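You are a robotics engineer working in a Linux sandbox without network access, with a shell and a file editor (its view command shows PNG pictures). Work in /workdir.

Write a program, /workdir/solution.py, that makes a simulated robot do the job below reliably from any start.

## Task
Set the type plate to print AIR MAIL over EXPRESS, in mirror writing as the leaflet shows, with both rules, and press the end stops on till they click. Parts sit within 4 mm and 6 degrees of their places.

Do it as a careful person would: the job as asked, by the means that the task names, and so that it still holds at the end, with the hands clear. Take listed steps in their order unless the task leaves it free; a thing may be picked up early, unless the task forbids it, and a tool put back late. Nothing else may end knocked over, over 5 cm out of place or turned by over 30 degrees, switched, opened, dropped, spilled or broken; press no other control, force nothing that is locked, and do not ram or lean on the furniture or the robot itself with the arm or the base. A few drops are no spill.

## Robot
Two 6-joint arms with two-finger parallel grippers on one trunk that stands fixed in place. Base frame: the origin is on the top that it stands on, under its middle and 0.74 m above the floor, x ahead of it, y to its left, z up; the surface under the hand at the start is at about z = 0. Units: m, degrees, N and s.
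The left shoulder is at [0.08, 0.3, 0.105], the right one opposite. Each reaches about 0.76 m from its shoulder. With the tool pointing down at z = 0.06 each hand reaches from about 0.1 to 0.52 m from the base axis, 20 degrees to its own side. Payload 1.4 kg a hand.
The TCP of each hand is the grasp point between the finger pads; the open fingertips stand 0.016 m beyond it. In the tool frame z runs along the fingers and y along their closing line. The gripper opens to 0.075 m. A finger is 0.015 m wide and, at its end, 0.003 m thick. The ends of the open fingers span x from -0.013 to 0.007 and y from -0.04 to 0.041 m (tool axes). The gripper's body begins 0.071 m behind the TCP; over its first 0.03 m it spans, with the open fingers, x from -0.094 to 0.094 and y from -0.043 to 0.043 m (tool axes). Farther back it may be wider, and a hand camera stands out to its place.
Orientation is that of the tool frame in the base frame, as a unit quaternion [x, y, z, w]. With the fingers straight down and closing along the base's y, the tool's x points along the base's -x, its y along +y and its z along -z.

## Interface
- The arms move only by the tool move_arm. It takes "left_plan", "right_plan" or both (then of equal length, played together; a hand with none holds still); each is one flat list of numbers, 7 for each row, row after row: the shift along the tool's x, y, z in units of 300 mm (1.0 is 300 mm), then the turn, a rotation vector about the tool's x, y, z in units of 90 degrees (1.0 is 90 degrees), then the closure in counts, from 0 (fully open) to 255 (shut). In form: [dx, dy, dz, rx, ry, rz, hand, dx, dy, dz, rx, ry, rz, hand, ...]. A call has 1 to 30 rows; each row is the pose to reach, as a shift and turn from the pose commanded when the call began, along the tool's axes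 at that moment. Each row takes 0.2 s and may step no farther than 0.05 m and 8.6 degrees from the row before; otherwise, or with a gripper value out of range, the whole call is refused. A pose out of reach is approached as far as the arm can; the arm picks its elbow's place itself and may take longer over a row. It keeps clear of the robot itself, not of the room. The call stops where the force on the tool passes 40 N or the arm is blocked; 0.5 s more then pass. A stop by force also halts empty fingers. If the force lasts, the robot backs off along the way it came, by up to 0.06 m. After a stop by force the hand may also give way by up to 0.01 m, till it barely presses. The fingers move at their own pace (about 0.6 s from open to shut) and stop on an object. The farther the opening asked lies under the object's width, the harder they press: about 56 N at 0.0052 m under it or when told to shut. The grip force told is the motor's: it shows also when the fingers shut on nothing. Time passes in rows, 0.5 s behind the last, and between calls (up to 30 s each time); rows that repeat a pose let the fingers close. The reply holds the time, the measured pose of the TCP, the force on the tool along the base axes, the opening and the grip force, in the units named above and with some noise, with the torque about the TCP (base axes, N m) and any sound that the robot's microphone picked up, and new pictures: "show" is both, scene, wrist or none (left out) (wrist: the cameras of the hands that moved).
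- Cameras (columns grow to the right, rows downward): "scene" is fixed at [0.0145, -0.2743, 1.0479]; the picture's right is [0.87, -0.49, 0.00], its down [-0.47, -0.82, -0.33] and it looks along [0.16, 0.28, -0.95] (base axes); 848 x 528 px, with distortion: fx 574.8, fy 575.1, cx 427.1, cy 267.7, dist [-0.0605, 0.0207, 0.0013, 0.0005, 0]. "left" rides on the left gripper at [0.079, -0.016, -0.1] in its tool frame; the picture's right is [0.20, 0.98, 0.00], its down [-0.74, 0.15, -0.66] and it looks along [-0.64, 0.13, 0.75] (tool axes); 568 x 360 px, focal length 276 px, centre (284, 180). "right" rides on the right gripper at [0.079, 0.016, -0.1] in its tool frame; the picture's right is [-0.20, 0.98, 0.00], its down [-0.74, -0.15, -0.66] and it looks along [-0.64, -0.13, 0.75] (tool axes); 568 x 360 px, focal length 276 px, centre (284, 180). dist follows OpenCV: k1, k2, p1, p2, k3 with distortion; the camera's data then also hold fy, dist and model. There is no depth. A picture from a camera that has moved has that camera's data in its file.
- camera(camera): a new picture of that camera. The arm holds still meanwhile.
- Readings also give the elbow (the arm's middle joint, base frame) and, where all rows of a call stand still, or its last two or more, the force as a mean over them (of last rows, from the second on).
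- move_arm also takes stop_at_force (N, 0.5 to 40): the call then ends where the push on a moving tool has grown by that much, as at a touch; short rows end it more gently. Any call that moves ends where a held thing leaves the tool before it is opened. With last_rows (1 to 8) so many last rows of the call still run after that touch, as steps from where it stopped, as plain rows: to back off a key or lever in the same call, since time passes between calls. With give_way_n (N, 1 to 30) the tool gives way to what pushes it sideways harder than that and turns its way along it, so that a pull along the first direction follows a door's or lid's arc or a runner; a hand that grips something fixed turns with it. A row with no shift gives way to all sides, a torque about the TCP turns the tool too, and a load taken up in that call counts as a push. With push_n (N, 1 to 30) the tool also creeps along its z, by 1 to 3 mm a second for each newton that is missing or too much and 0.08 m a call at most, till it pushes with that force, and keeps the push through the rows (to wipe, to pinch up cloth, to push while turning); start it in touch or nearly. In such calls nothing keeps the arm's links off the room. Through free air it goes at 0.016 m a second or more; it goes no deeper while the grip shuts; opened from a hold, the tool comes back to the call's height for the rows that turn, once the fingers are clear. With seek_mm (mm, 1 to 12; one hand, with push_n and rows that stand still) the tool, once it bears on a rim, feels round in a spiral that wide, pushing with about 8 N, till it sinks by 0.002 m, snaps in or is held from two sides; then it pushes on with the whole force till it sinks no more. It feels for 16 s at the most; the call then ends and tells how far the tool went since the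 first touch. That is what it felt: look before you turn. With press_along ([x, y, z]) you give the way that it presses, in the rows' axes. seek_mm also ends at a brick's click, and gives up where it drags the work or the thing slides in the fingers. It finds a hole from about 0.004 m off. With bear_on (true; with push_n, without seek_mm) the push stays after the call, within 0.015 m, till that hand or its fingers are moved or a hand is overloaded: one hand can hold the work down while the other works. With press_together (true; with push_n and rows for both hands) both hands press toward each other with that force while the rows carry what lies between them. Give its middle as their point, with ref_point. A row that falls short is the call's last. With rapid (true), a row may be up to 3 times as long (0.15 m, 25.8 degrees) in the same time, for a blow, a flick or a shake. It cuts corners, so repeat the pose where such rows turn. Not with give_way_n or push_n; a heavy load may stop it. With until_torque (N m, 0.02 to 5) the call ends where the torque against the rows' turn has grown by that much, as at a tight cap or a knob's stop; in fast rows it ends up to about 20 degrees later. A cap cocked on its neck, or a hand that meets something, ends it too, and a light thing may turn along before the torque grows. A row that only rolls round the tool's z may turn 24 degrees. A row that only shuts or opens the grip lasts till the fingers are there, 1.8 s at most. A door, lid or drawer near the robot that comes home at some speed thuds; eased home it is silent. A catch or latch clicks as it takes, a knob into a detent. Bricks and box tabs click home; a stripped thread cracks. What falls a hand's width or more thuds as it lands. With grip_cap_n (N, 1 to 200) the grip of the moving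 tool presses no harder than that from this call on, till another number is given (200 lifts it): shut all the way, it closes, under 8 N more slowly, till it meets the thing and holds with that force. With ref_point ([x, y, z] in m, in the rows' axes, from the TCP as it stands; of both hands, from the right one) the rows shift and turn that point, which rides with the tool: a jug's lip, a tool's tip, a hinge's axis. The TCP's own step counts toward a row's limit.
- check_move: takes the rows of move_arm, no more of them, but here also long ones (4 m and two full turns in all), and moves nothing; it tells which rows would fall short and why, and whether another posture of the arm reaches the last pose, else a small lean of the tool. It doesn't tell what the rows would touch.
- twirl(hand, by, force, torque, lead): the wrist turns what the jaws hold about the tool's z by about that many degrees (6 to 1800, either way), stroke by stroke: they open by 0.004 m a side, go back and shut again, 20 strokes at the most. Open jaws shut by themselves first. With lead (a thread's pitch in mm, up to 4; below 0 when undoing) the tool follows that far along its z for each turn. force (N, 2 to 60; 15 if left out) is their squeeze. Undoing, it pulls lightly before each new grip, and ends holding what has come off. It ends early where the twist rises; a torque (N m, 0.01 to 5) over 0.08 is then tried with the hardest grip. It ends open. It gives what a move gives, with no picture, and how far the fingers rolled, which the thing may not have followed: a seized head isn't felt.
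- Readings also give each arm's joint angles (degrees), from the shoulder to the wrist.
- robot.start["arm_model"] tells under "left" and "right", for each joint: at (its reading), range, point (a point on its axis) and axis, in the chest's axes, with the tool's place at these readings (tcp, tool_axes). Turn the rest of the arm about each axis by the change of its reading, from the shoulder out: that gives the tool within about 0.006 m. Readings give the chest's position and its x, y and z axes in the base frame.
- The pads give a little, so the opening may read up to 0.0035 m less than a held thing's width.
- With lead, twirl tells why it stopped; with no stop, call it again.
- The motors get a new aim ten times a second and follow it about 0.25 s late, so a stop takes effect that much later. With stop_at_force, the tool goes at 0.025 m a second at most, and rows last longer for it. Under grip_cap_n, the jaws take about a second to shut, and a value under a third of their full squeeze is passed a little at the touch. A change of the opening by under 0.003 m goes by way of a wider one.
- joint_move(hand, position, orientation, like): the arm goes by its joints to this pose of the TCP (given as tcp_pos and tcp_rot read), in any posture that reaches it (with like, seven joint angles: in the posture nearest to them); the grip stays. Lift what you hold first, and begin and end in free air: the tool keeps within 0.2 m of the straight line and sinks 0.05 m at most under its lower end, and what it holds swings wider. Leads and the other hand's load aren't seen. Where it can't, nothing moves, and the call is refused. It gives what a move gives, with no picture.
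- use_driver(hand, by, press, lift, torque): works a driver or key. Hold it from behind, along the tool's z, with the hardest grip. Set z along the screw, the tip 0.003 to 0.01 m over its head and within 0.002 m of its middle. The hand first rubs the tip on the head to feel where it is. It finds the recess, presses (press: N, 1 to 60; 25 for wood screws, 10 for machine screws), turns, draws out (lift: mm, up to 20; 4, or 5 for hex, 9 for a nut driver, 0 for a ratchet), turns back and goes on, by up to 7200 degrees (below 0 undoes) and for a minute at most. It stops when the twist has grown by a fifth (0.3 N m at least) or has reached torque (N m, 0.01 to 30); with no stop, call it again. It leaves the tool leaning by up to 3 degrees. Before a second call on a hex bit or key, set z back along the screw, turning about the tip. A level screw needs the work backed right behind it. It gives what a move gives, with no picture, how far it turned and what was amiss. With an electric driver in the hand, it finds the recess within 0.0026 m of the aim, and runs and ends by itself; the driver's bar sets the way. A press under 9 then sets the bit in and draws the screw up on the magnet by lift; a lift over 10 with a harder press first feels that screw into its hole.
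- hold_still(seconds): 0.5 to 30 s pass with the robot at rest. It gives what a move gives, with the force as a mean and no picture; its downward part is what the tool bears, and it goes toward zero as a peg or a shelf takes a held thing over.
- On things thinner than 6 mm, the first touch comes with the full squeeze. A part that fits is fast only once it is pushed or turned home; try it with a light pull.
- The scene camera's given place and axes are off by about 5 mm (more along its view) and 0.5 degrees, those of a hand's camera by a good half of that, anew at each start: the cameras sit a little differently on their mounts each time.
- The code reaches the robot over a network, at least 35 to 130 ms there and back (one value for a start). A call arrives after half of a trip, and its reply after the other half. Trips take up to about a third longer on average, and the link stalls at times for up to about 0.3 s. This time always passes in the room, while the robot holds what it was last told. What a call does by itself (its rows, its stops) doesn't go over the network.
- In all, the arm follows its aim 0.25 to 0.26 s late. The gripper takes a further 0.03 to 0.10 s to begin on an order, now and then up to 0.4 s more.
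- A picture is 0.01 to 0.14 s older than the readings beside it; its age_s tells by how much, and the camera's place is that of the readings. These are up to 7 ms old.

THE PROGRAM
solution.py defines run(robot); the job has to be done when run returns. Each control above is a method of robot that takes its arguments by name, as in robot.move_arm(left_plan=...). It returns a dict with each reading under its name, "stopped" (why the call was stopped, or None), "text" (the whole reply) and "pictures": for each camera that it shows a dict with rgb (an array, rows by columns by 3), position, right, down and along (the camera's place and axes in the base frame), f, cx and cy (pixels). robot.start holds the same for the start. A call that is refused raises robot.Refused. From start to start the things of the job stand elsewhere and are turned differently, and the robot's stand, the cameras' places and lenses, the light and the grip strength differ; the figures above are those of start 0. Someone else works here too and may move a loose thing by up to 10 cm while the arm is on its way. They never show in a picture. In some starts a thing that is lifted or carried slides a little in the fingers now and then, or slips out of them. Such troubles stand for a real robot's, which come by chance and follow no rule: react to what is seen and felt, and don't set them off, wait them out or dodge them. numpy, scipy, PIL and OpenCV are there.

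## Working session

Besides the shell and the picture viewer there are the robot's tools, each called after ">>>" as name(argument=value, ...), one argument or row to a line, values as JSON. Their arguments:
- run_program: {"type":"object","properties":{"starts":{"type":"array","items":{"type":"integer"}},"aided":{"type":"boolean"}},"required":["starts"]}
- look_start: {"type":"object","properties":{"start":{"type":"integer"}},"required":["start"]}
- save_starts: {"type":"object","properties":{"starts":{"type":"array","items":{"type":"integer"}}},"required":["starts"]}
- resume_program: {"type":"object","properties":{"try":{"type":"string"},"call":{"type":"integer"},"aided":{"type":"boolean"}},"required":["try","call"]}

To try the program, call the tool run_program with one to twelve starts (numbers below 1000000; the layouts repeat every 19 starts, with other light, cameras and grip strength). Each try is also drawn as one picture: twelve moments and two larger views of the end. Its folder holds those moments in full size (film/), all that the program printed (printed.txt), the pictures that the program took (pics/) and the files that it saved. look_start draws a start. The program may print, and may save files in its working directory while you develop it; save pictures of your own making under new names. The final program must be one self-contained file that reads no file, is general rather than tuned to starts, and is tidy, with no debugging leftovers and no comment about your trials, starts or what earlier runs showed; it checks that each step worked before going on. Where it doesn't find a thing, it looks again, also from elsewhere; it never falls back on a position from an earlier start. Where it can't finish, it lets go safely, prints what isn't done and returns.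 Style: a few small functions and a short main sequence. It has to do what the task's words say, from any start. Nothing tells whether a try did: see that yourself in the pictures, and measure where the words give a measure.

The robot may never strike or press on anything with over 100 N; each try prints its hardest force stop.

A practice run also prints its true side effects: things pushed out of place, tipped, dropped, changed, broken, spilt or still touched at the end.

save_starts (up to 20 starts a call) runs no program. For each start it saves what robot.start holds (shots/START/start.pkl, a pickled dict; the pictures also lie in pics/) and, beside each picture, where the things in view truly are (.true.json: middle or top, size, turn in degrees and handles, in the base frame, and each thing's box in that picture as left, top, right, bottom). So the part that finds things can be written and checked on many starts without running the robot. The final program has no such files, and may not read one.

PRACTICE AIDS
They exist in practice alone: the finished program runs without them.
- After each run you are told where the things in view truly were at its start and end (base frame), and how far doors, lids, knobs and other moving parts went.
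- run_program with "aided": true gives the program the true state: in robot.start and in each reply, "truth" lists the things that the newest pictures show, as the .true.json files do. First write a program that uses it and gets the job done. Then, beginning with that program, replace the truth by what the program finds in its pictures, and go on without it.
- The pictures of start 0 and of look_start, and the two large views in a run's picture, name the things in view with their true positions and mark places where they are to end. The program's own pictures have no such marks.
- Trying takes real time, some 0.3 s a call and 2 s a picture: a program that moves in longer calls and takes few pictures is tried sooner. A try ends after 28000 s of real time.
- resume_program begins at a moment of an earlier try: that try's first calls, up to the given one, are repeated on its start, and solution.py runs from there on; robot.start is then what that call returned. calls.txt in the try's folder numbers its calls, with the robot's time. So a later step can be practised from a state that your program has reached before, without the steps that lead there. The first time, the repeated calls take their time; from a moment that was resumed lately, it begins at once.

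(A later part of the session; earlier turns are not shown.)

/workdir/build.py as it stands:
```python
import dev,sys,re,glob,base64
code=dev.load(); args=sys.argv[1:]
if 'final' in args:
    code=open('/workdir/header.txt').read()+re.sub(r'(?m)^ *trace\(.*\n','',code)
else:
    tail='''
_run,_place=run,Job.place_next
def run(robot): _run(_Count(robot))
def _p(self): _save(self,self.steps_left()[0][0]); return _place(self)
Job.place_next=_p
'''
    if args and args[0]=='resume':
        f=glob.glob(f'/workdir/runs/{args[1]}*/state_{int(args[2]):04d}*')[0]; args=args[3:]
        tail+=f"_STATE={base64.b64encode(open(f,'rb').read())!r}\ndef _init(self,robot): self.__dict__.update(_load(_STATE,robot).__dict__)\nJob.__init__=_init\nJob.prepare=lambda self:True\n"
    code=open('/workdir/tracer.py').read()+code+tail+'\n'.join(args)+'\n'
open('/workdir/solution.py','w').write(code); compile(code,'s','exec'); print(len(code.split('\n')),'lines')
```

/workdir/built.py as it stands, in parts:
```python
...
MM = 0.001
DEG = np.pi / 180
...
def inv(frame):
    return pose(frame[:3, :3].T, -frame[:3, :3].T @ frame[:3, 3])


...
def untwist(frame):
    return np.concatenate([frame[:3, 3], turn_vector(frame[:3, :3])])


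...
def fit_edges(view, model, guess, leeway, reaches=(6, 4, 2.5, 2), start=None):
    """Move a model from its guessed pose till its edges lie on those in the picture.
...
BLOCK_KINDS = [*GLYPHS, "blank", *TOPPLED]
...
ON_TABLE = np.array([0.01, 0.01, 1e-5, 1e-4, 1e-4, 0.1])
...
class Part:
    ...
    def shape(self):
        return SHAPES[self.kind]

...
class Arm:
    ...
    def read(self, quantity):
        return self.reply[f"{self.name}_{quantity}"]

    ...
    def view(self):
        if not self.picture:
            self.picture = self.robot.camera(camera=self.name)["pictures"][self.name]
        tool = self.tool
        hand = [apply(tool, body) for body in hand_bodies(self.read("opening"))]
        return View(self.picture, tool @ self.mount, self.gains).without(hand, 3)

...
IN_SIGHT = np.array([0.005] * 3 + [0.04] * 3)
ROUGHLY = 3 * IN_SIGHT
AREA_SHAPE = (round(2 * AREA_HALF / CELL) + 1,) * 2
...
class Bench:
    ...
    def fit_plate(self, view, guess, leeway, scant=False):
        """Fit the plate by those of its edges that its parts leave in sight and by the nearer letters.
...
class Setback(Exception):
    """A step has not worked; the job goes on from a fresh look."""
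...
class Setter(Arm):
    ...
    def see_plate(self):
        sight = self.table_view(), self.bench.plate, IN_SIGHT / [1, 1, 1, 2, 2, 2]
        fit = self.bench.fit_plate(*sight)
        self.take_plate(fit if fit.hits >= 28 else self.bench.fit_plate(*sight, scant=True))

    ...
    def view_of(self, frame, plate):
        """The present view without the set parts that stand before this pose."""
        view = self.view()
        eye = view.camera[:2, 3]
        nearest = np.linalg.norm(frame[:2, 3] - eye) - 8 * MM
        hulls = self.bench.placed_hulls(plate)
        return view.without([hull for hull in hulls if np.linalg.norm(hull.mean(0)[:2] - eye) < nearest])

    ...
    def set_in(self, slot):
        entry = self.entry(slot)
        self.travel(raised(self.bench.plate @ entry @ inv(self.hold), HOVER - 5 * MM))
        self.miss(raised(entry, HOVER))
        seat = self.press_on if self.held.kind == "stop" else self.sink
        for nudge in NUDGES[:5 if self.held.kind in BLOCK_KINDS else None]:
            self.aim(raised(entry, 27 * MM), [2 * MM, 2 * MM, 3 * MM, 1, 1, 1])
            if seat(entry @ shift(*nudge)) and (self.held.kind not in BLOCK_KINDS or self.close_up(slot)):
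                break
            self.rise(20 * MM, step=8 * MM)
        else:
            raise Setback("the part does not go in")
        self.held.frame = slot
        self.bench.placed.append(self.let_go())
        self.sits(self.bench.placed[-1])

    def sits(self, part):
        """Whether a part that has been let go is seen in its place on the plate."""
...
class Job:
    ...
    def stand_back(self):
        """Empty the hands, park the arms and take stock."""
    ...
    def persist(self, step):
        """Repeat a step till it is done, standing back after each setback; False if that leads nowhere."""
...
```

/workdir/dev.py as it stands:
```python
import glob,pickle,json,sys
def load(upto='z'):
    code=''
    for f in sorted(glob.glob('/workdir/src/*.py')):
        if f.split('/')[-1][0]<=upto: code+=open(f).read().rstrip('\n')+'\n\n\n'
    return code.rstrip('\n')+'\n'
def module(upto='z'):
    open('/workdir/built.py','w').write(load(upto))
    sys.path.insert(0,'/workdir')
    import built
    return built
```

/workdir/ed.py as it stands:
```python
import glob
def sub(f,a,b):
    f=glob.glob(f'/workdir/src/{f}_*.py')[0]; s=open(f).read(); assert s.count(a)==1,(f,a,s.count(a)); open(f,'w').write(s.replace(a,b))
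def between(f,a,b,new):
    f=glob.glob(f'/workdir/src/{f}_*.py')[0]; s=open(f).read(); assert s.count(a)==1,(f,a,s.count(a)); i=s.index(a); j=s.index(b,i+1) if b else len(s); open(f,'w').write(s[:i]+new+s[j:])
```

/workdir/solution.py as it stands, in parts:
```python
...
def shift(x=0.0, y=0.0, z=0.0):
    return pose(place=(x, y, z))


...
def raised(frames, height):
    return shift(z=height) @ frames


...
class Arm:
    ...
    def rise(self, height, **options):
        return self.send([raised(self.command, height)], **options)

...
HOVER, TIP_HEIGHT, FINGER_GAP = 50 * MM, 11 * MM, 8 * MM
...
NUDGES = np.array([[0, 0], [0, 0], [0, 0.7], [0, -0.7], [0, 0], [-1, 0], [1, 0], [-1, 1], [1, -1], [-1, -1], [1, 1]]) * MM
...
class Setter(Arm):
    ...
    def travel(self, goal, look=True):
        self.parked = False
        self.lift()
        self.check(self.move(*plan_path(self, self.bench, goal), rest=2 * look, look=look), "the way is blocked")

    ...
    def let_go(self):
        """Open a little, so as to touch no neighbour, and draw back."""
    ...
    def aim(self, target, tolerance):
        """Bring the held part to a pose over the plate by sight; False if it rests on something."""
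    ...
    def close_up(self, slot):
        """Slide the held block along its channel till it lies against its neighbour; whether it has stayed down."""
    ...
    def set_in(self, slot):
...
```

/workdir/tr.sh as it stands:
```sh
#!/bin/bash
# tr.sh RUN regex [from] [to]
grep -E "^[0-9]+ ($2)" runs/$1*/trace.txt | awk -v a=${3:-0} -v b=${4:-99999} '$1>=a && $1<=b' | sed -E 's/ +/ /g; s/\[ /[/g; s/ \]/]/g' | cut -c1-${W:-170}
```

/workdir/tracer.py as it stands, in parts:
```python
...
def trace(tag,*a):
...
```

View /workdir/v/m.png

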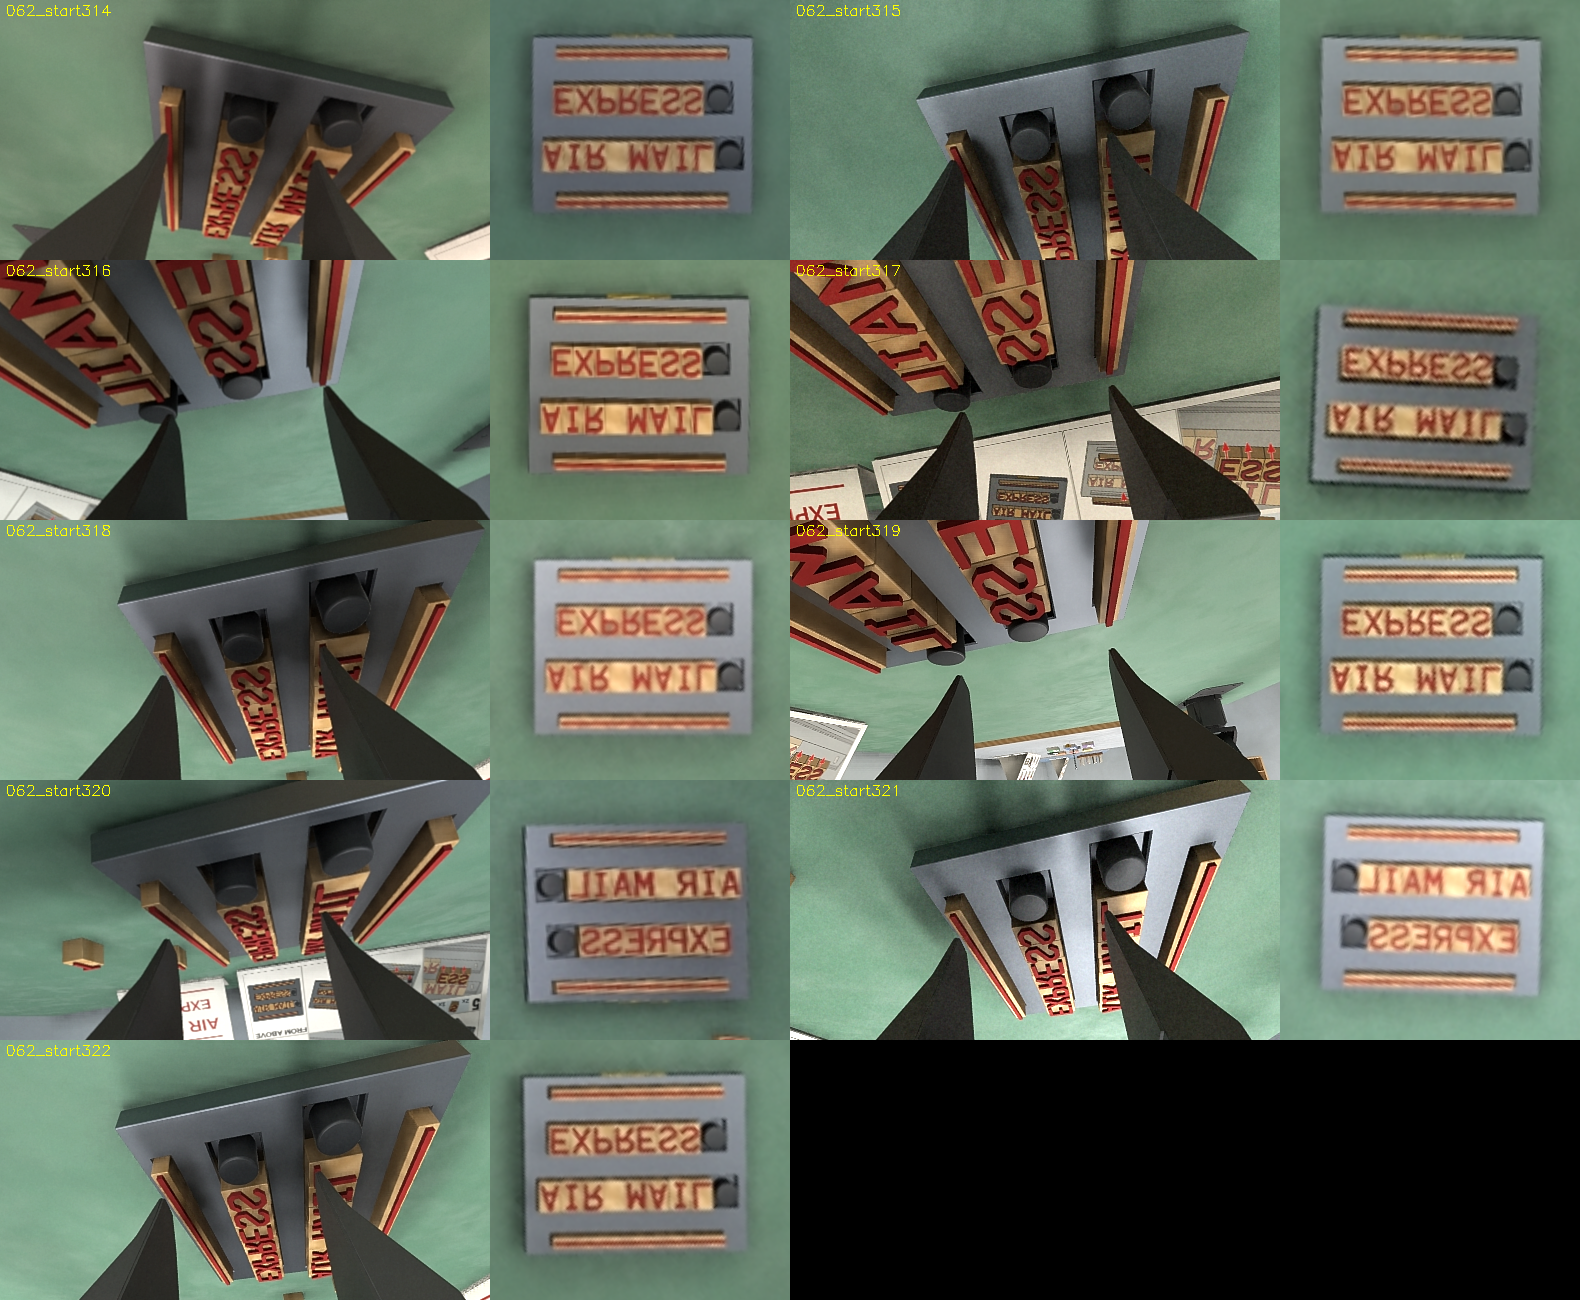

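```bash
cd /workdir; python3 - <<'E'
from ed import *
between('j','        self.sits(self.bench.placed[-1])',None,'''        self.check_seat()

    def check_seat(self):
        """Make sure that a block that has been let go sits in its place; if not, it counts as fallen on the plate."""
        part, plate = self.bench.placed[-1], self.bench.fit_plate(self.view(), self.bench.plate, STEADY)
        frame = plate.frame @ part.frame
        fit = fit_edges(self.view_of(frame, plate.frame), part.shape.edges, frame, ON_TABLE / 2, (8, 5, 3, 2))
        miss = np.abs(untwist(inv(frame) @ fit.frame))
        trace("sits", self, part.kind, plate.hits, plate.share, fit.hits, fit.share, miss)
        if part.kind in BLOCK_KINDS and (fit.share < 0.35 or (miss[[0, 1, 5]] > [4 * MM, 1.7 * MM, 5 * DEG]).any()):
            self.bench.placed.pop()
            self.bench.dropped = True
            raise Setback("the block does not sit in its place")
''')
sub('j','self.bench.plate, IN_SIGHT / [1, 1, 1, 2, 2, 2]\n','self.bench.plate, STEADY\n')
sub('h','ROUGHLY = 3 * IN_SIGHT','STEADY, ROUGHLY = IN_SIGHT / [1, 1, 1, 2, 2, 2], 3 * IN_SIGHT')
E
cat > probe.txt <<'E'
_r0=_run
def _run(robot):
    job=Job(robot)
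    try: job.arms[0].check_seat()
    except Setback as e: print('seat:',e)
    job.stand_back()
    while len(job.bench.placed)<6 and job.persist(job.place_next): pass
    job.stand_back()
E
python3 build.py resume 061_start305 147 "$(cat probe.txt)"; W=150 ./tr.sh 062_start320 "move|setback" | cut -c1-130 | tail -22
```

```text
2117 lines
503 move R cost 1.43 left (0.148,0.172,-155) lean 15 w 28 mid 3 skew 0 None spot (0.390,0.180,-150)
504 move R cost 1.51 left (0.148,0.172,-155) lean 0 w 28 mid 3 skew 0 None spot (0.390,0.180,-150)
512 move R cost 0.35 left (0.390,0.180,-150) lean 35 w 28 mid 3 skew 0 set spot None
546 move E cost 0.37 left (0.379,0.078,160) lean 35 w 28 mid 3 skew 0 set spot None
583 move S cost 0.47 right (0.603,-0.219,35) lean 35 w 28 mid 3 skew 0 set spot None
635 move rule cost 4.63 right (0.481,-0.133,0) lean 35 w 10 mid 68 skew 0 rake spot (0.679,0.071,-42)
668 move S cost 0.36 right (0.636,-0.162,-25) lean 35 w 28 mid 3 skew 0 set spot None
669 setback the part is not the one expected
671 move S cost 2.13 right (0.636,-0.162,-25) lean 45 w 28 mid 3 skew 0 None spot (0.345,0.045,0)
680 move S cost 0.36 right (0.347,0.046,-0) lean 35 w 28 mid 3 skew 0 set spot None
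711 move rule cost 5.10 left (0.390,0.180,30) lean 35 w 10 mid 68 skew 0 rake spot (0.756,0.107,56)
743 move rule cost 4.28 left (0.790,0.262,0) lean 45 w 10 mid 68 skew 15 None spot (0.525,0.225,0)
751 setback the hand does not get to the part
755 move rule cost 5.59 left (0.797,0.265,-1) lean 45 w 10 mid 68 skew 0 None spot (0.525,0.225,0)
764 move stop cost 7.24 left (0.730,0.108,-30) lean 54 w 21 mid 0 skew 0 None spot (0.525,-0.135,0)
773 move rule cost 0.01 left (0.345,0.044,90) lean 15 w 10 mid 30 skew 0 set spot None
792 move rule cost 1.10 left (0.527,0.226,-180) lean 45 w 10 mid 30 skew 0 set spot None
818 move stop cost 0.11 right (0.526,-0.136,0) lean 25 w 21 mid 0 skew 0 set spot None
839 move stop cost 2.32 left (0.102,0.018,-150) lean 45 w 21 mid 0 skew 0 None spot (0.480,-0.135,0)
848 move stop cost 0.35 right (0.481,-0.136,0) lean 35 w 21 mid 0 skew 0 set spot None
1016 setback the part does not go in
1020 move stop cost 2.35 right (0.348,0.048,-0) lean 35 w 21 mid 0 skew 0 set spot None
```

>>> resume_program(
  try="runs/061_start305",
  call=147,
)

```text
start 305: the program ran to its end; ended at 472 s after 96 calls; force stops 0; side effects: none; picture: runs/063_start305/film.png
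truly, at the start (base frame, m): type plate middle [0.36, -0.05, 0.011], turned -90.0 degrees; letter a type block middle [0.234, -0.144, 0.012], turned -150.0 degrees; letter i type block middle [0.18, -0.416, 0.012], turned 12.0 degrees; letter r type block middle [0.261, 0.191, 0.012], turned 121.0 degrees; blank type block middle [0.349, -0.333, 0.01], turned 176.0 degrees; letter m type block middle [0.212, 0.22, 0.012], turned -163.0 degrees; letter a type block middle [0.562, -0.031, 0.012], turned 160.0 degrees; letter i type block middle [0.55, -0.136, 0.012], turned 131.0 degrees; letter l type block middle [0.236, 0.094, 0.012], turned -74.0 degrees; letter e type block middle [0.245, -0.332, 0.012], turned -2.0 degrees; letter x type block middle [0.387, 0.217, 0.012], turned -36.0 degrees; letter p type block middle [0.539, -0.292, 0.012], turned 53.0 degrees; letter r type block middle [0.506, 0.309, 0.012], turned -163.0 degrees; letter e type block middle [0.468, 0.216, 0.012], turned -178.0 degrees; letter s type block middle [0.439, -0.265, 0.012], turned -168.0 degrees; letter s type block middle [0.307, -0.391, 0.012], turned 118.0 degrees
truly, at the end (base frame, m): type plate middle [0.36, -0.05, 0.011], turned -90.0 degrees; letter a type block middle [0.386, -0.132, 0.021], turned -90.0 degrees; letter i type block middle [0.386, -0.112, 0.021], turned 90.0 degrees; letter r type block middle [0.386, -0.092, 0.021], turned -90.0 degrees; blank type block middle [0.386, -0.072, 0.019], turned -90.0 degrees; letter m type block middle [0.386, -0.052, 0.021], turned -90.0 degrees; letter a type block middle [0.386, -0.032, 0.021], turned -90.0 degrees; letter i type block middle [0.55, -0.136, 0.012], turned 131.0 degrees; letter l type block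 middle [0.236, 0.094, 0.012], turned -74.0 degrees; letter e type block middle [0.245, -0.332, 0.012], turned -2.0 degrees; letter x type block middle [0.387, 0.217, 0.012], turned -36.0 degrees; letter p type block middle [0.539, -0.292, 0.012], turned 53.0 degrees; letter r type block middle [0.506, 0.309, 0.012], turned -163.0 degrees; letter e type block middle [0.468, 0.216, 0.012], turned -178.0 degrees; letter s type block middle [0.439, -0.265, 0.012], turned -168.0 degrees; letter s type block middle [0.307, -0.391, 0.012], turned 118.0 degrees
seat: the block does not sit in its place
Setback: the part has moved.
```

```bash
cd /workdir; W=150 ./tr.sh 063 "sits|move|setback|grip" | cut -c1-140 | head -12; echo; W=150 ./tr.sh 062_start320 "stop down|stop pressed|grasp|grip|setback" 818 1100 | cut -c1-140 | head -40; W=150 ./tr.sh 062_start320 "held|aim" 852 880 | cut -c1-120 | head -16
```

```text
0 sits L t=273.4 M 126 0.93 28 0.54 [2.4 0.9 0. 0. 0. 11.4]
4 move M cost 2.08 left (0.382,-0.063,-85) lean 25 w 28 mid 3 skew 0 None spot (0.210,-0.045,-120)
6 grip L t=311.6 -0.80
12 move M cost 0.01 left (0.209,-0.046,-120) lean 15 w 28 mid 3 skew 0 set spot None
17 grip L t=360.1 -1.10
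45 sits L t=379.8 M 132 0.97 45 0.88 [0.1 0. 0. 0. 0. 0.]
46 move A cost 1.47 left (0.560,-0.042,160) lean 35 w 28 mid 3 skew 0 None spot (0.210,-0.045,30)
49 setback the part has moved
51 move A cost 1.86 right (0.566,-0.044,158) lean 45 w 28 mid 3 skew 0 None spot (0.210,-0.045,-150)
57 grip R t=412.0 -1.10
60 move A cost 0.01 left (0.211,-0.043,-150) lean 15 w 28 mid 3 skew 0 set spot None
65 grip L t=443.8 -1.10

822 grasp R t=1267.0 [-0.1 0. -1.1 0. 0. 0.]
823 grip R t=1268.4 -0.70
834 stop down R t=1278.6 [-0.1 0.1 6.1 -0.1 0.1 0.1] [-0.5, 0.1, -0.2]
837 stop pressed R t=1282.5 True [-0.4 0.2 -0.7 -0. -0.9 -1.] [-0.2, 0.7, -0.7]
844 grasp L t=1304.8 [-0.8 0. -1.6 0. -0. 0.]
845 grip L t=1306.2 -0.70
852 grasp R t=1335.2 [-1. 0. 0.5 0. 0.3 0.]
853 grip R t=1336.5 -0.70
876 stop down R t=1353.0 [1. -1.5 11.3 -0.3 -0.2 0.2] [2.1, 0.9, 2.1]
884 stop down R t=1358.5 [0.6 -1. 12.1 -0.6 -0.2 -0.1] [1.0, 0.3, 3.5]
894 stop down R t=1365.7 [0.3 -0.1 12. 0. -0.1 -0.2] [3.1, -0.5, 4.6]
902 stop down R t=1371.4 [1. -0.3 12. 0.1 -0.4 0.1] [2.0, 0.6, 4.2]
918 stop down R t=1382.2 [0.6 -0.3 12. -0.3 -0.2 0.3] [1.7, 0.2, 3.1]
928 stop down R t=1389.2 [-0.1 -0.1 10.9 0.1 0.3 -0.] [1.2, -0.1, 2.0]
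946 stop down R t=1401.5 [1.2 -1.6 20.7 -1. -1.2 -0.1] [1.0, -1.1, 8.0]
979 stop down R t=1419.5 [-0.1 -1.4 13.2 -0.5 -0.4 -0.1] [1.0, 0.0, 2.9]
987 stop down R t=1425.3 [0.2 -0.8 11.9 -0.2 -0.3 -0.1] [0.7, 0.1, 4.3]
1001 stop down R t=1434.0 [0.9 -0. 12. -0.3 -0.2 0.2] [1.5, 0.5, 2.5]
1015 stop down R t=1442.5 [0.2 -1.2 12. -0.3 -0.3 -0.1] [0.5, -1.0, 2.1]
1016 setback the part does not go in
1024 grasp R t=1474.2 [0.5 0. 1.4 0. 0.2 0.]
1025 grip R t=1475.6 -0.70
1039 stop down R t=1487.2 [-0.6 0. 5.8 -0.1 0.3 -0.1] [1.2, 0.7, -1.0]
1042 stop pressed R t=1491.2 True [0.7 -0.1 -1.2 1. -1.9 -0.3] [0.7, 0.2, -0.5]
854 held R t=1338.1 [11, 11, 11, 0, 8, 0, 8] 0.65 [-0.1 -0.1 0.1 -0. -0.2 -0.]
855 held R t=1341.7 [9, 9, 5, 0, 12, 0, 12] 0.53 [-0. -0.3 0.2 -0. -0.2 -0.]
857 held R t=1343.2 [13, 5, 6, 0, 9, 0, 9] 0.76 [-0.1 -0.1 -0.1 -0. 0. -0.]
859 aim R t=1343.2 [-1.6 1.5 -5.9 0.3 0.3 0.]
860 held R t=1344.4 [14, 5, 0, 0, 9, 0, 10] 0.82 [-0.1 -0.1 -0. -0. -0.1 -0.]
862 aim R t=1344.4 [-2.1 2.7 -3.1 0.5 0.4 0.1]
863 held R t=1345.6 [13, 14, 13, 0, 9, 0, 9] 0.76 [-0.1 -0.2 -0. -0. -0.2 -0.]
865 aim R t=1345.6 [-0. -0. 1.2 -0.2 -0.1 0.]
867 aim R t=1347.0 [-0.5 1.2 -6.6 0.5 0.1 0.1]
869 aim R t=1348.2 [-0.6 1.4 0.1 0.3 0. 0.]
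871 aim R t=1349.4 [0.5 -1.4 1.8 -0.3 -0.1 0.]
873 aim R t=1350.6 [-0.3 0.9 0.3 0.1 0.1 -0.]
877 held R t=1355.3 [15, 1, 14, 6, 8, 0, 8] 0.88 [-0. -0.2 -0. -0. -0. -0.]
879 aim R t=1355.3 [-0.1 -0.9 0.6 -0.4 -0.1 0.1]
```

```bash
cd /workdir; cat > t83.py <<'E'
import glob,re
n=0
for f in sorted(glob.glob('runs/0[3456]*/trace.txt')):
    L=open(f).read().split('\n'); mv=None
    full=any(' way round ' in l for l in L[:12]); n+=full
    for i,l in enumerate(L):
        if ' move ' in l[:12]: mv=l; k=i
        if 'setback the part has slipped out' in l or 'slid in the fingers' in l:
            tags=[x.split()[1] for x in L[k+1:i] if len(x.split())>1]
            after=tags[tags.index('grip')+1:] if 'grip' in tags else tags
            print(f[5:17],l.split(None,2)[2][13:22],mv.split()[2],mv.split()[-3],'events after grip',len(after))
print(n)
E
python3 t83.py | cut -c1-100
```

```text
035_start18/ slid in t S 0 events after grip 2
035_start6/t slipped o I 0 events after grip 0
035_start6/t slid in t blank 0 events after grip 4
039_start5/t slid in t A set events after grip 2
040_start103 slid in t R set events after grip 2
040_start104 slid in t blank set events after grip 2
040_start104 slid in t A set events after grip 4
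040_start117 slipped o P set events after grip 0
053_start16/ slid in t I set events after grip 4
059_start54/ slipped o rule rake events after grip 0
059_start54/ slipped o rule rake events after grip 1
061_start310 slipped o P set events after grip 1
062_start314 slid in t I set events after grip 2
63
```

```bash
cd /workdir; python3 - <<'E'
from ed import *
between('j','    def set_in(self, slot):',None,'''    def set_in(self, slot):
        entry, block = self.entry(slot), self.held.kind in BLOCK_KINDS
        self.travel(raised(self.bench.plate @ entry @ inv(self.hold), HOVER - 5 * MM))
        self.miss(raised(entry, HOVER))
        seat = self.press_on if self.held.kind == "stop" else self.sink
        for nudge in NUDGES[:5 if block else None]:
            self.aim(raised(entry, 27 * MM), [2 * MM, 2 * MM, 3 * MM, 1, 1, 1])
            if seat(entry @ shift(*nudge)) and (not block or self.close_up(slot)):
                break
            self.rise(20 * MM, step=8 * MM)
        else:
            raise Setback("the part does not go in")
        self.held.frame = slot
        self.bench.placed.append(self.let_go())
        if block:
            self.check_seat()

    def check_seat(self):
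        """Make sure that the block just let go sits in its place; if not, it counts as fallen on the plate."""
        part, plate = self.bench.placed[-1], self.bench.fit_plate(self.view(), self.bench.plate, STEADY).frame
        frame = plate @ part.frame
        fit = fit_edges(self.view_of(frame, plate), part.shape.edges, frame, ON_TABLE / 2, (8, 5, 3, 2))
        miss = np.abs(untwist(inv(frame) @ fit.frame))
        trace("sits", self, part.kind, fit.hits, fit.share, miss)
        if fit.share < 0.3 or (miss[[0, 1, 5]] > [4 * MM, 1.7 * MM, 5 * DEG]).any():
            self.bench.placed.pop()
            self.bench.dropped = True
            raise Setback("the block does not sit in its place")
''')
E
python3 build.py final; cp solution.py final_bak8.py; cp -r src src_bak8; grep -n "trace\|open(\|pickle\|TODO\|start [0-9]" solution.py | head; sed -n 1,22p solution.py; python3 -m pyflakes solution.py 2>&1 | head
```

```text
2039 lines
"""Sets a stamp's type plate: AIR MAIL over EXPRESS in mirror writing, both rules, then the end stops.

The fixed camera maps the table. The hand cameras read each part, calibrate the arms against the plate and
guide every pick and every placing. A part that cannot be set with the first grip is put down and taken anew;
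one that lies too far off for any grip is first swept nearer with a rule.
"""
import copy
import itertools
import re
from dataclasses import dataclass, field
from functools import lru_cache

import cv2
import numpy as np
from scipy import ndimage
from scipy.spatial.transform import Rotation

MM = 0.001
DEG = np.pi / 180
UP = np.array([0.0, 0.0, 1.0])


python3.13: No module named pyflakes
```

>>> run_program(
  starts=[400,401,402,403,404,405,406,407,408],
)

```text
start 400: the program ran to its end; ended at 152 s after 126 calls; force stops 0; side effects: none; picture: runs/064_start400/film.png
truly, at the start (base frame, m): type plate middle [0.36, -0.05, 0.011], turned -90.0 degrees; letter a type block middle [0.234, -0.144, 0.012], turned -150.0 degrees; letter i type block middle [0.18, -0.416, 0.012], turned 12.0 degrees; letter r type block middle [0.261, 0.191, 0.012], turned 121.0 degrees; blank type block middle [0.349, -0.333, 0.01], turned 176.0 degrees; letter m type block middle [0.212, 0.22, 0.012], turned -163.0 degrees; letter a type block middle [0.562, -0.031, 0.012], turned 160.0 degrees; letter i type block middle [0.55, -0.136, 0.012], turned 131.0 degrees; letter l type block middle [0.236, 0.094, 0.012], turned -74.0 degrees; letter e type block middle [0.245, -0.332, 0.012], turned -2.0 degrees; letter x type block middle [0.387, 0.217, 0.012], turned -36.0 degrees; letter p type block middle [0.539, -0.292, 0.012], turned 53.0 degrees; letter r type block middle [0.506, 0.309, 0.012], turned -163.0 degrees; letter e type block middle [0.468, 0.216, 0.012], turned -178.0 degrees; letter s type block middle [0.439, -0.265, 0.012], turned -168.0 degrees; letter s type block middle [0.307, -0.391, 0.012], turned 118.0 degrees
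truly, at the end (base frame, m): type plate middle [0.36, -0.05, 0.011], turned -90.0 degrees; letter i type block middle [0.18, -0.416, 0.012], turned 12.0 degrees; letter r type block middle [0.261, 0.191, 0.012], turned 121.0 degrees; blank type block middle [0.349, -0.333, 0.01], turned 176.0 degrees; letter m type block middle [0.212, 0.22, 0.012], turned -163.0 degrees; letter a type block middle [0.562, -0.031, 0.012], turned 160.0 degrees; letter i type block middle [0.55, -0.136, 0.012], turned 131.0 degrees; letter l type block middle [0.236, 0.094, 0.012], turned -74.0 degrees; letter x type block middle [0.387, 0.217, 0.012], turned -36.0 degrees; letter p type block middle [0.539, -0.292, 0.012], turned 53.0 degrees; letter r type block middle [0.506, 0.309, 0.012], turned -163.0 degrees; letter e type block middle [0.468, 0.216, 0.012], turned -178.0 degrees; letter s type block middle [0.439, -0.265, 0.012], turned -168.0 degrees; letter s type block middle [0.307, -0.391, 0.012], turned 118.0 degrees; type rule middle [0.514, 0.099, 0.012], turned -96.0 degrees; type rule middle [0.47, -0.402, 0.012], turned 114.0 degrees
Setback: the plate is not in sight.
Setback: the plate is not in sight.
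Setback: the plate is not in sight.
Setback: the plate is not in sight.
Setback: the plate is not in sight.
Setback: the plate is not in sight.
Setback: the plate is not in sight.
Setback: the plate is not in sight.
Setback: the plate is not in sight.
Setback: the plate is not in sight.
Setback: the plate is not in sight.
Setback: the plate is not in sight.
Setback: the plate is not in sight.
Setback: the plate is not in sight.
Setback: the plate is not in sight.
Setback: the plate is not in sight.
Setback: the plate is not in sight.
Setback: the plate is not in sight.
Setback: the plate is not in sight.
Setback: the plate is not in sight.
Setback: the plate is not in sight.
Setback: the plate is not in sight.
Setback: the plate is not in sight.
Setback: the plate is not in sight.
Not set: A, I, R, blank, M, A, I, L, E, X, P, R, E, S, S, rule, rule, stop, stop

start 401: the program ran to its end; ended at 1078 s after 547 calls; force stops 0; side effects: none; picture: runs/064_start401/film.png
truly, at the start (base frame, m): type plate middle [0.31, 0.0, 0.011], turned -90.0 degrees; letter a type block middle [0.455, 0.024, 0.012], turned -80.0 degrees; letter r type block middle [0.116, 0.075, 0.012], turned -161.0 degrees; blank type block middle [0.194, -0.23, 0.01], turned 163.0 degrees; letter m type block middle [0.365, 0.135, 0.012], turned 78.0 degrees; letter a type block middle [0.295, 0.258, 0.012], turned 117.0 degrees; letter i type block middle [0.184, 0.303, 0.012], turned 45.0 degrees; letter l type block middle [0.156, 0.209, 0.012], turned 69.0 degrees; letter e type block middle [0.55, -0.085, 0.012], turned 152.0 degrees; letter x type block middle [0.167, 0.119, 0.012], turned -70.0 degrees; letter p type block middle [0.498, -0.154, 0.012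], turned -76.0 degrees; letter r type block middle [0.165, -0.044, 0.012], turned -33.0 degrees; letter e type block middle [0.27, 0.184, 0.012], turned 56.0 degrees; letter s type block middle [0.347, -0.375, 0.012], turned -93.0 degrees; letter s type block middle [0.367, -0.245, 0.012], turned 30.0 degrees; type rule middle [0.437, 0.329, 0.012], turned -104.0 degrees
truly, at the end (base frame, m): type plate middle [0.31, 0.0, 0.011], turned -90.0 degrees; letter a type block middle [0.336, -0.082, 0.021], turned -90.0 degrees; letter i type block middle [0.336, 0.038, 0.021], turned -90.0 degrees; letter r type block middle [0.284, -0.012, 0.021], turned -90.0 degrees; blank type block middle [0.336, -0.022, 0.019], turned -90.0 degrees; letter m type block middle [0.336, -0.002, 0.021], turned -90.0 degrees; letter a type block middle [0.336, 0.018, 0.021], turned -90.0 degrees; letter i type block middle [0.336, -0.062, 0.021], turned 90.0 degrees; letter l type block middle [0.336, 0.058, 0.021], turned -90.0 degrees; letter e type block middle [0.284, 0.008, 0.021], turned -90.0 degrees; letter x type block middle [0.284, -0.052, 0.021], turned -90.0 degrees; letter p type block middle [0.284, -0.032, 0.021], turned -90.0 degrees; letter r type block middle [0.336, -0.042, 0.021], turned -90.0 degrees; letter e type block middle [0.284, -0.072, 0.021], turned -90.0 degrees; letter s type block middle [0.284, 0.028, 0.021], turned 90.0 degrees; letter s type block middle [0.284, 0.048, 0.021], turned 90.0 degrees
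Setback: the part is not where it was.
The plate is set.

start 402: the program ran to its end; ended at 882 s after 469 calls; force stops 0; side effects: none; picture: runs/064_start402/film.png
truly, at the start (base frame, m): type plate middle [0.36, -0.05, 0.011], turned -90.0 degrees; letter a type block middle [0.385, 0.188, 0.012], turned 74.0 degrees; letter r type block middle [0.158, 0.037, 0.012], turned -174.0 degrees; blank type block middle [0.568, -0.235, 0.01], turned 38.0 degrees; letter m type block middle [0.227, 0.023, 0.012], turned 13.0 degrees; letter a type block middle [0.49, -0.082, 0.012], turned 132.0 degrees; letter i type block middle [0.545, -0.049, 0.012], turned 176.0 degrees; letter l type block middle [0.247, 0.231, 0.012], turned 167.0 degrees; letter e type block middle [0.451, -0.26, 0.012], turned -56.0 degrees; letter x type block middle [0.496, 0.024, 0.012], turned 7.0 degrees; letter p type block middle [0.395, -0.321, 0.012], turned 153.0 degrees; letter r type block middle [0.337, 0.142, 0.012], turned 40.0 degrees; letter e type block middle [0.455, 0.126, 0.012], turned 179.0 degrees; letter s type block middle [0.576, -0.102, 0.012], turned -147.0 degrees; letter s type block middle [0.239, -0.177, 0.012], turned -4.0 degrees; type rule middle [0.536, 0.124, 0.012], turned 95.0 degrees
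truly, at the end (base frame, m): type plate middle [0.36, -0.05, 0.011], turned -90.0 degrees; letter a type block middle [0.386, -0.032, 0.021], turned -90.0 degrees; letter i type block middle [0.386, -0.012, 0.021], turned -90.0 degrees; letter r type block middle [0.334, -0.062, 0.021], turned -90.0 degrees; blank type block middle [0.386, -0.072, 0.019], turned 90.0 degrees; letter m type block middle [0.386, -0.052, 0.021], turned -90.0 degrees; letter a type block middle [0.386, -0.132, 0.021], turned -90.0 degrees; letter i type block middle [0.386, -0.112, 0.021], turned -90.0 degrees; letter l type block middle [0.386, 0.008, 0.021], turned -90.0 degrees; letter e type block middle [0.334, -0.042, 0.021], turned -90.0 degrees; letter x type block middle [0.334, -0.102, 0.021], turned -90.0 degrees; letter p type block middle [0.334, -0.082, 0.021], turned -90.0 degrees; letter r type block middle [0.386, -0.092, 0.021], turned -90.0 degrees; letter e type block middle [0.334, -0.122, 0.021], turned -90.0 degrees; letter s type block middle [0.334, -0.002, 0.021], turned -90.0 degrees; letter s type block middle [0.334, -0.022, 0.021], turned 90.0 degrees
Setback: the part has slipped out.
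The plate is set.

start 403: the program ran to its end; ended at 824 s after 455 calls; force stops 0; side effects: none; picture: runs/064_start403/film.png
truly, at the start (base frame, m): type plate middle [0.31, 0.0, 0.011], turned -90.0 degrees; letter a type block middle [0.351, 0.256, 0.012], turned 45.0 degrees; letter i type block middle [0.262, -0.403, 0.012], turned -52.0 degrees; letter r type block middle [0.352, 0.384, 0.012], turned -37.0 degrees; letter m type block middle [0.434, 0.145, 0.012], turned -82.0 degrees; letter a type block middle [0.315, 0.166, 0.012], turned -113.0 degrees; letter i type block middle [0.414, 0.356, 0.012], turned 52.0 degrees; letter l type block middle [0.158, 0.125, 0.012], turned 101.0 degrees; letter e type block middle [0.437, -0.423, 0.012], turned 138.0 degrees; letter x type block middle [0.485, 0.285, 0.012], turned -25.0 degrees; letter p type block middle [0.51, -0.066, 0.012], turned -122.0 degrees; letter r type block middle [0.271, 0.362, 0.012], turned 23.0 degrees; letter e type block middle [0.459, 0.041, 0.012], turned -105.0 degrees; letter s type block middle [0.172, 0.073, 0.012], turned -26.0 degrees; type rule middle [0.519, 0.058, 0.012], turned 82.0 degrees; type rule middle [0.422, -0.265, 0.012], turned 146.0 degrees
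truly, at the end (base frame, m): type plate middle [0.31, 0.0, 0.011], turned -90.0 degrees; letter a type block middle [0.336, 0.018, 0.021], turned -90.0 degrees; letter i type block middle [0.336, -0.062, 0.021], turned 90.0 degrees; letter r type block middle [0.284, -0.012, 0.021], turned -90.0 degrees; blank type block middle [0.336, -0.022, 0.019], turned 90.0 degrees; letter m type block middle [0.336, -0.002, 0.021], turned -90.0 degrees; letter a type block middle [0.336, -0.082, 0.021], turned -90.0 degrees; letter i type block middle [0.336, 0.038, 0.021], turned -90.0 degrees; letter l type block middle [0.336, 0.058, 0.021], turned -90.0 degrees; letter e type block middle [0.284, -0.072, 0.021], turned -90.0 degrees; letter x type block middle [0.284, -0.052, 0.021], turned -90.0 degrees; letter p type block middle [0.284, -0.032, 0.021], turned -90.0 degrees; letter r type block middle [0.336, -0.042, 0.021], turned -90.0 degrees; letter e type block middle [0.284, 0.008, 0.021], turned -90.0 degrees; letter s type block middle [0.284, 0.028, 0.021], turned -90.0 degrees; letter s type block middle [0.284, 0.048, 0.021], turned 90.0 degrees
The plate is set.

start 404: the program ran to its end; ended at 815 s after 439 calls; force stops 0; side effects: none; picture: runs/064_start404/film.png
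truly, at the start (base frame, m): type plate middle [0.31, 0.0, 0.011], turned -90.0 degrees; letter a type block middle [0.496, 0.087, 0.012], turned 156.0 degrees; letter i type block middle [0.469, -0.01, 0.012], turned 99.0 degrees; letter r type block middle [0.306, 0.152, 0.012], turned 128.0 degrees; blank type block middle [0.234, -0.356, 0.01], turned -35.0 degrees; letter m type block middle [0.089, 0.055, 0.012], turned 77.0 degrees; letter a type block middle [0.434, 0.047, 0.012], turned -144.0 degrees; letter i type block middle [0.29, 0.208, 0.012], turned 122.0 degrees; letter l type block middle [0.143, 0.082, 0.012], turned -15.0 degrees; letter e type block middle [0.462, -0.214, 0.012], turned 130.0 degrees; letter x type block middle [0.228, -0.145, 0.012], turned 1.0 degrees; letter p type block middle [0.165, -0.077, 0.012], turned -26.0 degrees; letter r type block middle [0.16, 0.015, 0.012], turned -52.0 degrees; letter e type block middle [0.382, 0.254, 0.012], turned -3.0 degrees; letter s type block middle [0.078, -0.127, 0.012], turned -72.0 degrees; letter s type block middle [0.368, -0.25, 0.012], turned -68.0 degrees
truly, at the end (base frame, m): type plate middle [0.31, 0.0, 0.011], turned -90.0 degrees; letter a type block middle [0.336, 0.018, 0.021], turned -90.0 degrees; letter i type block middle [0.336, 0.038, 0.021], turned 90.0 degrees; letter r type block middle [0.284, -0.012, 0.021], turned -90.0 degrees; blank type block middle [0.336, -0.022, 0.019], turned 90.0 degrees; letter m type block middle [0.336, -0.002, 0.021], turned -90.0 degrees; letter a type block middle [0.336, -0.082, 0.021], turned -90.0 degrees; letter i type block middle [0.336, -0.062, 0.021], turned 90.0 degrees; letter l type block middle [0.336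, 0.058, 0.021], turned -90.0 degrees; letter e type block middle [0.284, 0.008, 0.021], turned -90.0 degrees; letter x type block middle [0.284, -0.052, 0.021], turned 90.0 degrees; letter p type block middle [0.284, -0.032, 0.021], turned -90.0 degrees; letter r type block middle [0.336, -0.042, 0.021], turned -90.0 degrees; letter e type block middle [0.284, -0.072, 0.021], turned -90.0 degrees; letter s type block middle [0.284, 0.048, 0.021], turned 90.0 degrees; letter s type block middle [0.284, 0.028, 0.021], turned 90.0 degrees
The plate is set.

start 405: the program ran to its end; ended at 831 s after 479 calls; force stops 0; side effects: none; picture: runs/064_start405/film.png
truly, at the start (base frame, m): type plate middle [0.396, -0.24, 0.011], turned -45.0 degrees; letter a type block middle [0.478, -0.063, 0.012], turned 138.0 degrees; letter i type block middle [0.591, -0.373, 0.012], turned 164.0 degrees; letter r type block middle [0.19, -0.143, 0.012], turned -120.0 degrees; blank type block middle [0.587, -0.564, 0.01], turned -107.0 degrees; letter m type block middle [0.522, -0.198, 0.012], turned 116.0 degrees; letter a type block middle [0.339, -0.077, 0.012], turned -58.0 degrees; letter i type block middle [0.398, -0.069, 0.012], turned 157.0 degrees; letter l type block middle [0.141, -0.125, 0.012], turned -64.0 degrees; letter e type block middle [0.597, -0.206, 0.012], turned -38.0 degrees; letter x type block middle [0.281, 0.068, 0.012], turned -65.0 degrees; letter p type block middle [0.278, -0.46, 0.012], turned 23.0 degrees; letter r type block middle [0.339, -0.388, 0.012], turned 27.0 degrees; letter e type block middle [0.206, -0.252, 0.012], turned -8.0 degrees; letter s type block middle [0.484, -0.398, 0.012], turned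 72.0 degrees; letter s type block middle [0.534, -0.491, 0.012], turned -105.0 degrees
truly, at the end (base frame, m): type plate middle [0.396, -0.24, 0.011], turned -45.0 degrees; letter a type block middle [0.402, -0.209, 0.021], turned -45.0 degrees; letter i type block middle [0.388, -0.195, 0.021], turned 135.0 degrees; letter r type block middle [0.387, -0.267, 0.021], turned -45.0 degrees; blank type block middle [0.43, -0.238, 0.019], turned 135.0 degrees; letter m type block middle [0.416, -0.223, 0.021], turned -45.0 degrees; letter a type block middle [0.473, -0.28, 0.021], turned -45.0 degrees; letter i type block middle [0.459, -0.266, 0.021], turned 135.0 degrees; letter l type block middle [0.373, -0.181, 0.021], turned -44.0 degrees; letter e type block middle [0.372, -0.253, 0.021], turned -45.0 degrees; letter x type block middle [0.415, -0.296, 0.021], turned 135.0 degrees; letter p type block middle [0.401, -0.281, 0.021], turned -45.0 degrees; letter r type block middle [0.445, -0.252, 0.021], turned -45.0 degrees; letter e type block middle [0.429, -0.31, 0.021], turned -45.0 degrees; letter s type block middle [0.358, -0.239, 0.021], turned -45.0 degrees; letter s type block middle [0.344, -0.225, 0.021], turned 135.0 degrees
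Setback: the part has slipped out.
The plate is set.

start 406: the program ran to its end; ended at 938 s after 514 calls; force stops 0; side effects: none; picture: runs/064_start406/film.png
truly, at the start (base frame, m): type plate middle [0.327, -0.038, 0.011], turned -78.0 degrees; letter a type block middle [0.526, 0.255, 0.012], turned -173.0 degrees; letter i type block middle [0.579, -0.263, 0.012], turned 150.0 degrees; letter r type block middle [0.293, 0.2, 0.012], turned 92.0 degrees; blank type block middle [0.345, -0.316, 0.01], turned 96.0 degrees; letter m type block middle [0.572, 0.058, 0.012], turned -117.0 degrees; letter a type block middle [0.096, 0.073, 0.012], turned 1.0 degrees; letter i type block middle [0.377, 0.231, 0.012], turned -107.0 degrees; letter l type block middle [0.337, 0.142, 0.012], turned -110.0 degrees; letter e type block middle [0.341, -0.364, 0.012], turned -175.0 degrees; letter x type block middle [0.359, 0.293, 0.012], turned -74.0 degrees; letter p type block middle [0.152, -0.053, 0.012], turned 16.0 degrees; letter r type block middle [0.427, 0.28, 0.012], turned -152.0 degrees; letter e type block middle [0.507, 0.048, 0.012], turned 56.0 degrees; letter s type block middle [0.466, -0.424, 0.012], turned 64.0 degrees; letter s type block middle [0.577, -0.196, 0.012], turned 76.0 degrees
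truly, at the end (base frame, m): type plate middle [0.327, -0.038, 0.011], turned -78.0 degrees; letter a type block middle [0.349, -0.016, 0.021], turned -78.0 degrees; letter i type block middle [0.345, 0.004, 0.021], turned -78.0 degrees; letter r type block middle [0.361, -0.074, 0.021], turned -78.0 degrees; blank type block middle [0.357, -0.055, 0.019], turned -78.0 degrees; letter m type block middle [0.353, -0.035, 0.021], turned -78.0 degrees; letter a type block middle [0.369, -0.113, 0.021], turned -78.0 degrees; letter i type block middle [0.365, -0.094, 0.021], turned 102.0 degrees; letter l type block middle [0.341, 0.024, 0.021], turned -78.0 degrees; letter e type block middle [0.316, -0.114, 0.021], turned -78.0 degrees; letter x type block middle [0.312, -0.095, 0.021], turned -78.0 degrees; letter p type block middle [0.308, -0.075, 0.021], turned -78.0 degrees; letter r type block middle [0.304, -0.055, 0.021], turned -78.0 degrees; letter e type block middle [0.3, -0.036, 0.021], turned -78.0 degrees; letter s type block middle [0.296, -0.016, 0.021], turned 102.0 degrees; letter s type block middle [0.292, 0.003, 0.021], turned -78.0 degrees
Setback: the part has moved.
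The plate is set.

start 407: the program ran to its end; ended at 800 s after 437 calls; force stops 0; side effects: none; picture: runs/064_start407/film.png
truly, at the start (base frame, m): type plate middle [0.36, -0.05, 0.011], turned -90.0 degrees; letter a type block middle [0.304, 0.098, 0.012], turned -61.0 degrees; letter i type block middle [0.24, 0.076, 0.012], turned -169.0 degrees; letter r type block middle [0.442, 0.147, 0.012], turned -13.0 degrees; blank type block middle [0.296, -0.417, 0.01], turned -157.0 degrees; letter m type block middle [0.194, 0.033, 0.012], turned 38.0 degrees; letter a type block middle [0.51, 0.234, 0.012], turned 84.0 degrees; letter i type block middle [0.463, 0.219, 0.012], turned 114.0 degrees; letter l type block middle [0.378, 0.237, 0.012], turned 162.0 degrees; letter e type block middle [0.484, -0.155, 0.012], turned 64.0 degrees; letter x type block middle [0.24, -0.166, 0.012], turned -109.0 degrees; letter p type block middle [0.517, -0.251, 0.012], turned 160.0 degrees; letter r type block middle [0.233, 0.177, 0.012], turned 40.0 degrees; letter e type block middle [0.326, 0.287, 0.012], turned -82.0 degrees; letter s type block middle [0.465, -0.272, 0.012], turned -68.0 degrees; letter s type block middle [0.267, -0.302, 0.012], turned 119.0 degrees
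truly, at the end (base frame, m): type plate middle [0.36, -0.05, 0.011], turned -90.0 degrees; letter a type block middle [0.386, -0.132, 0.021], turned -90.0 degrees; letter i type block middle [0.386, -0.112, 0.021], turned -90.0 degrees; letter r type block middle [0.386, -0.092, 0.021], turned -90.0 degrees; blank type block middle [0.386, -0.072, 0.019], turned -90.0 degrees; letter m type block middle [0.386, -0.052, 0.021], turned -90.0 degrees; letter a type block middle [0.386, -0.032, 0.021], turned -90.0 degrees; letter i type block middle [0.386, -0.012, 0.021], turned 90.0 degrees; letter l type block middle [0.386, 0.008, 0.021], turned -90.0 degrees; letter e type block middle [0.334, -0.042, 0.021], turned -90.0 degrees; letter x type block middle [0.334, -0.102, 0.021], turned -90.0 degrees; letter p type block middle [0.334, -0.082, 0.021], turned -90.0 degrees; letter r type block middle [0.334, -0.062, 0.021], turned -90.0 degrees; letter e type block middle [0.334, -0.122, 0.021], turned -90.0 degrees; letter s type block middle [0.334, -0.002, 0.021], turned 90.0 degrees; letter s type block middle [0.334, -0.022, 0.021], turned -90.0 degrees
The plate is set.

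start 408: the program ran to its end; ended at 654 s after 394 calls; force stops 0; side effects: none; picture: runs/064_start408/film.png
truly, at the start (base frame, m): type plate middle [0.36, 0.25, 0.011], turned -90.0 degrees; letter a type block middle [0.446, 0.609, 0.012], turned 42.0 degrees; letter i type block middle [0.307, 0.098, 0.012], turned 60.0 degrees; letter r type block middle [0.247, 0.378, 0.012], turned -103.0 degrees; blank type block middle [0.361, -0.151, 0.01], turned 40.0 degrees; letter m type block middle [0.261, 0.432, 0.012], turned 38.0 degrees; letter a type block middle [0.141, 0.427, 0.012], turned 18.0 degrees; letter i type block middle [0.344, 0.438, 0.012], turned 149.0 degrees; letter l type block middle [0.307, 0.491, 0.012], turned 139.0 degrees; letter e type block middle [0.194, 0.266, 0.012], turned -161.0 degrees; letter x type block middle [0.405, 0.425, 0.012], turned 124.0 degrees; letter p type block middle [0.488, 0.087, 0.012], turned 109.0 degrees; letter r type block middle [0.438, 0.556, 0.012], turned -86.0 degrees; letter e type block middle [0.503, 0.161, 0.012], turned -21.0 degrees; letter s type block middle [0.186, 0.098, 0.012], turned -32.0 degrees; letter s type block middle [0.407, 0.016, 0.012], turned 43.0 degrees
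truly, at the end (base frame, m): type plate middle [0.36, 0.25, 0.011], turned -90.0 degrees; letter a type block middle [0.386, 0.168, 0.021], turned -90.0 degrees; letter i type block middle [0.386, 0.188, 0.021], turned 90.0 degrees; letter r type block middle [0.386, 0.208, 0.021], turned -90.0 degrees; blank type block middle [0.386, 0.228, 0.019], turned -90.0 degrees; letter m type block middle [0.386, 0.248, 0.021], turned -90.0 degrees; letter a type block middle [0.386, 0.268, 0.021], turned -90.0 degrees; letter i type block middle [0.386, 0.288, 0.021], turned 90.0 degrees; letter l type block middle [0.386, 0.308, 0.021], turned -90.0 degrees; letter e type block middle [0.334, 0.258, 0.021], turned -90.0 degrees; letter x type block middle [0.334, 0.198, 0.021], turned 90.0 degrees; letter p type block middle [0.334, 0.218, 0.021], turned -90.0 degrees; letter r type block middle [0.334, 0.238, 0.021], turned -90.0 degrees; letter e type block middle [0.334, 0.178, 0.021], turned -90.0 degrees; letter s type block middle [0.334, 0.278, 0.021], turned -90.0 degrees; letter s type block middle [0.334, 0.298, 0.021], turned 90.0 degrees
The plate is set.
```

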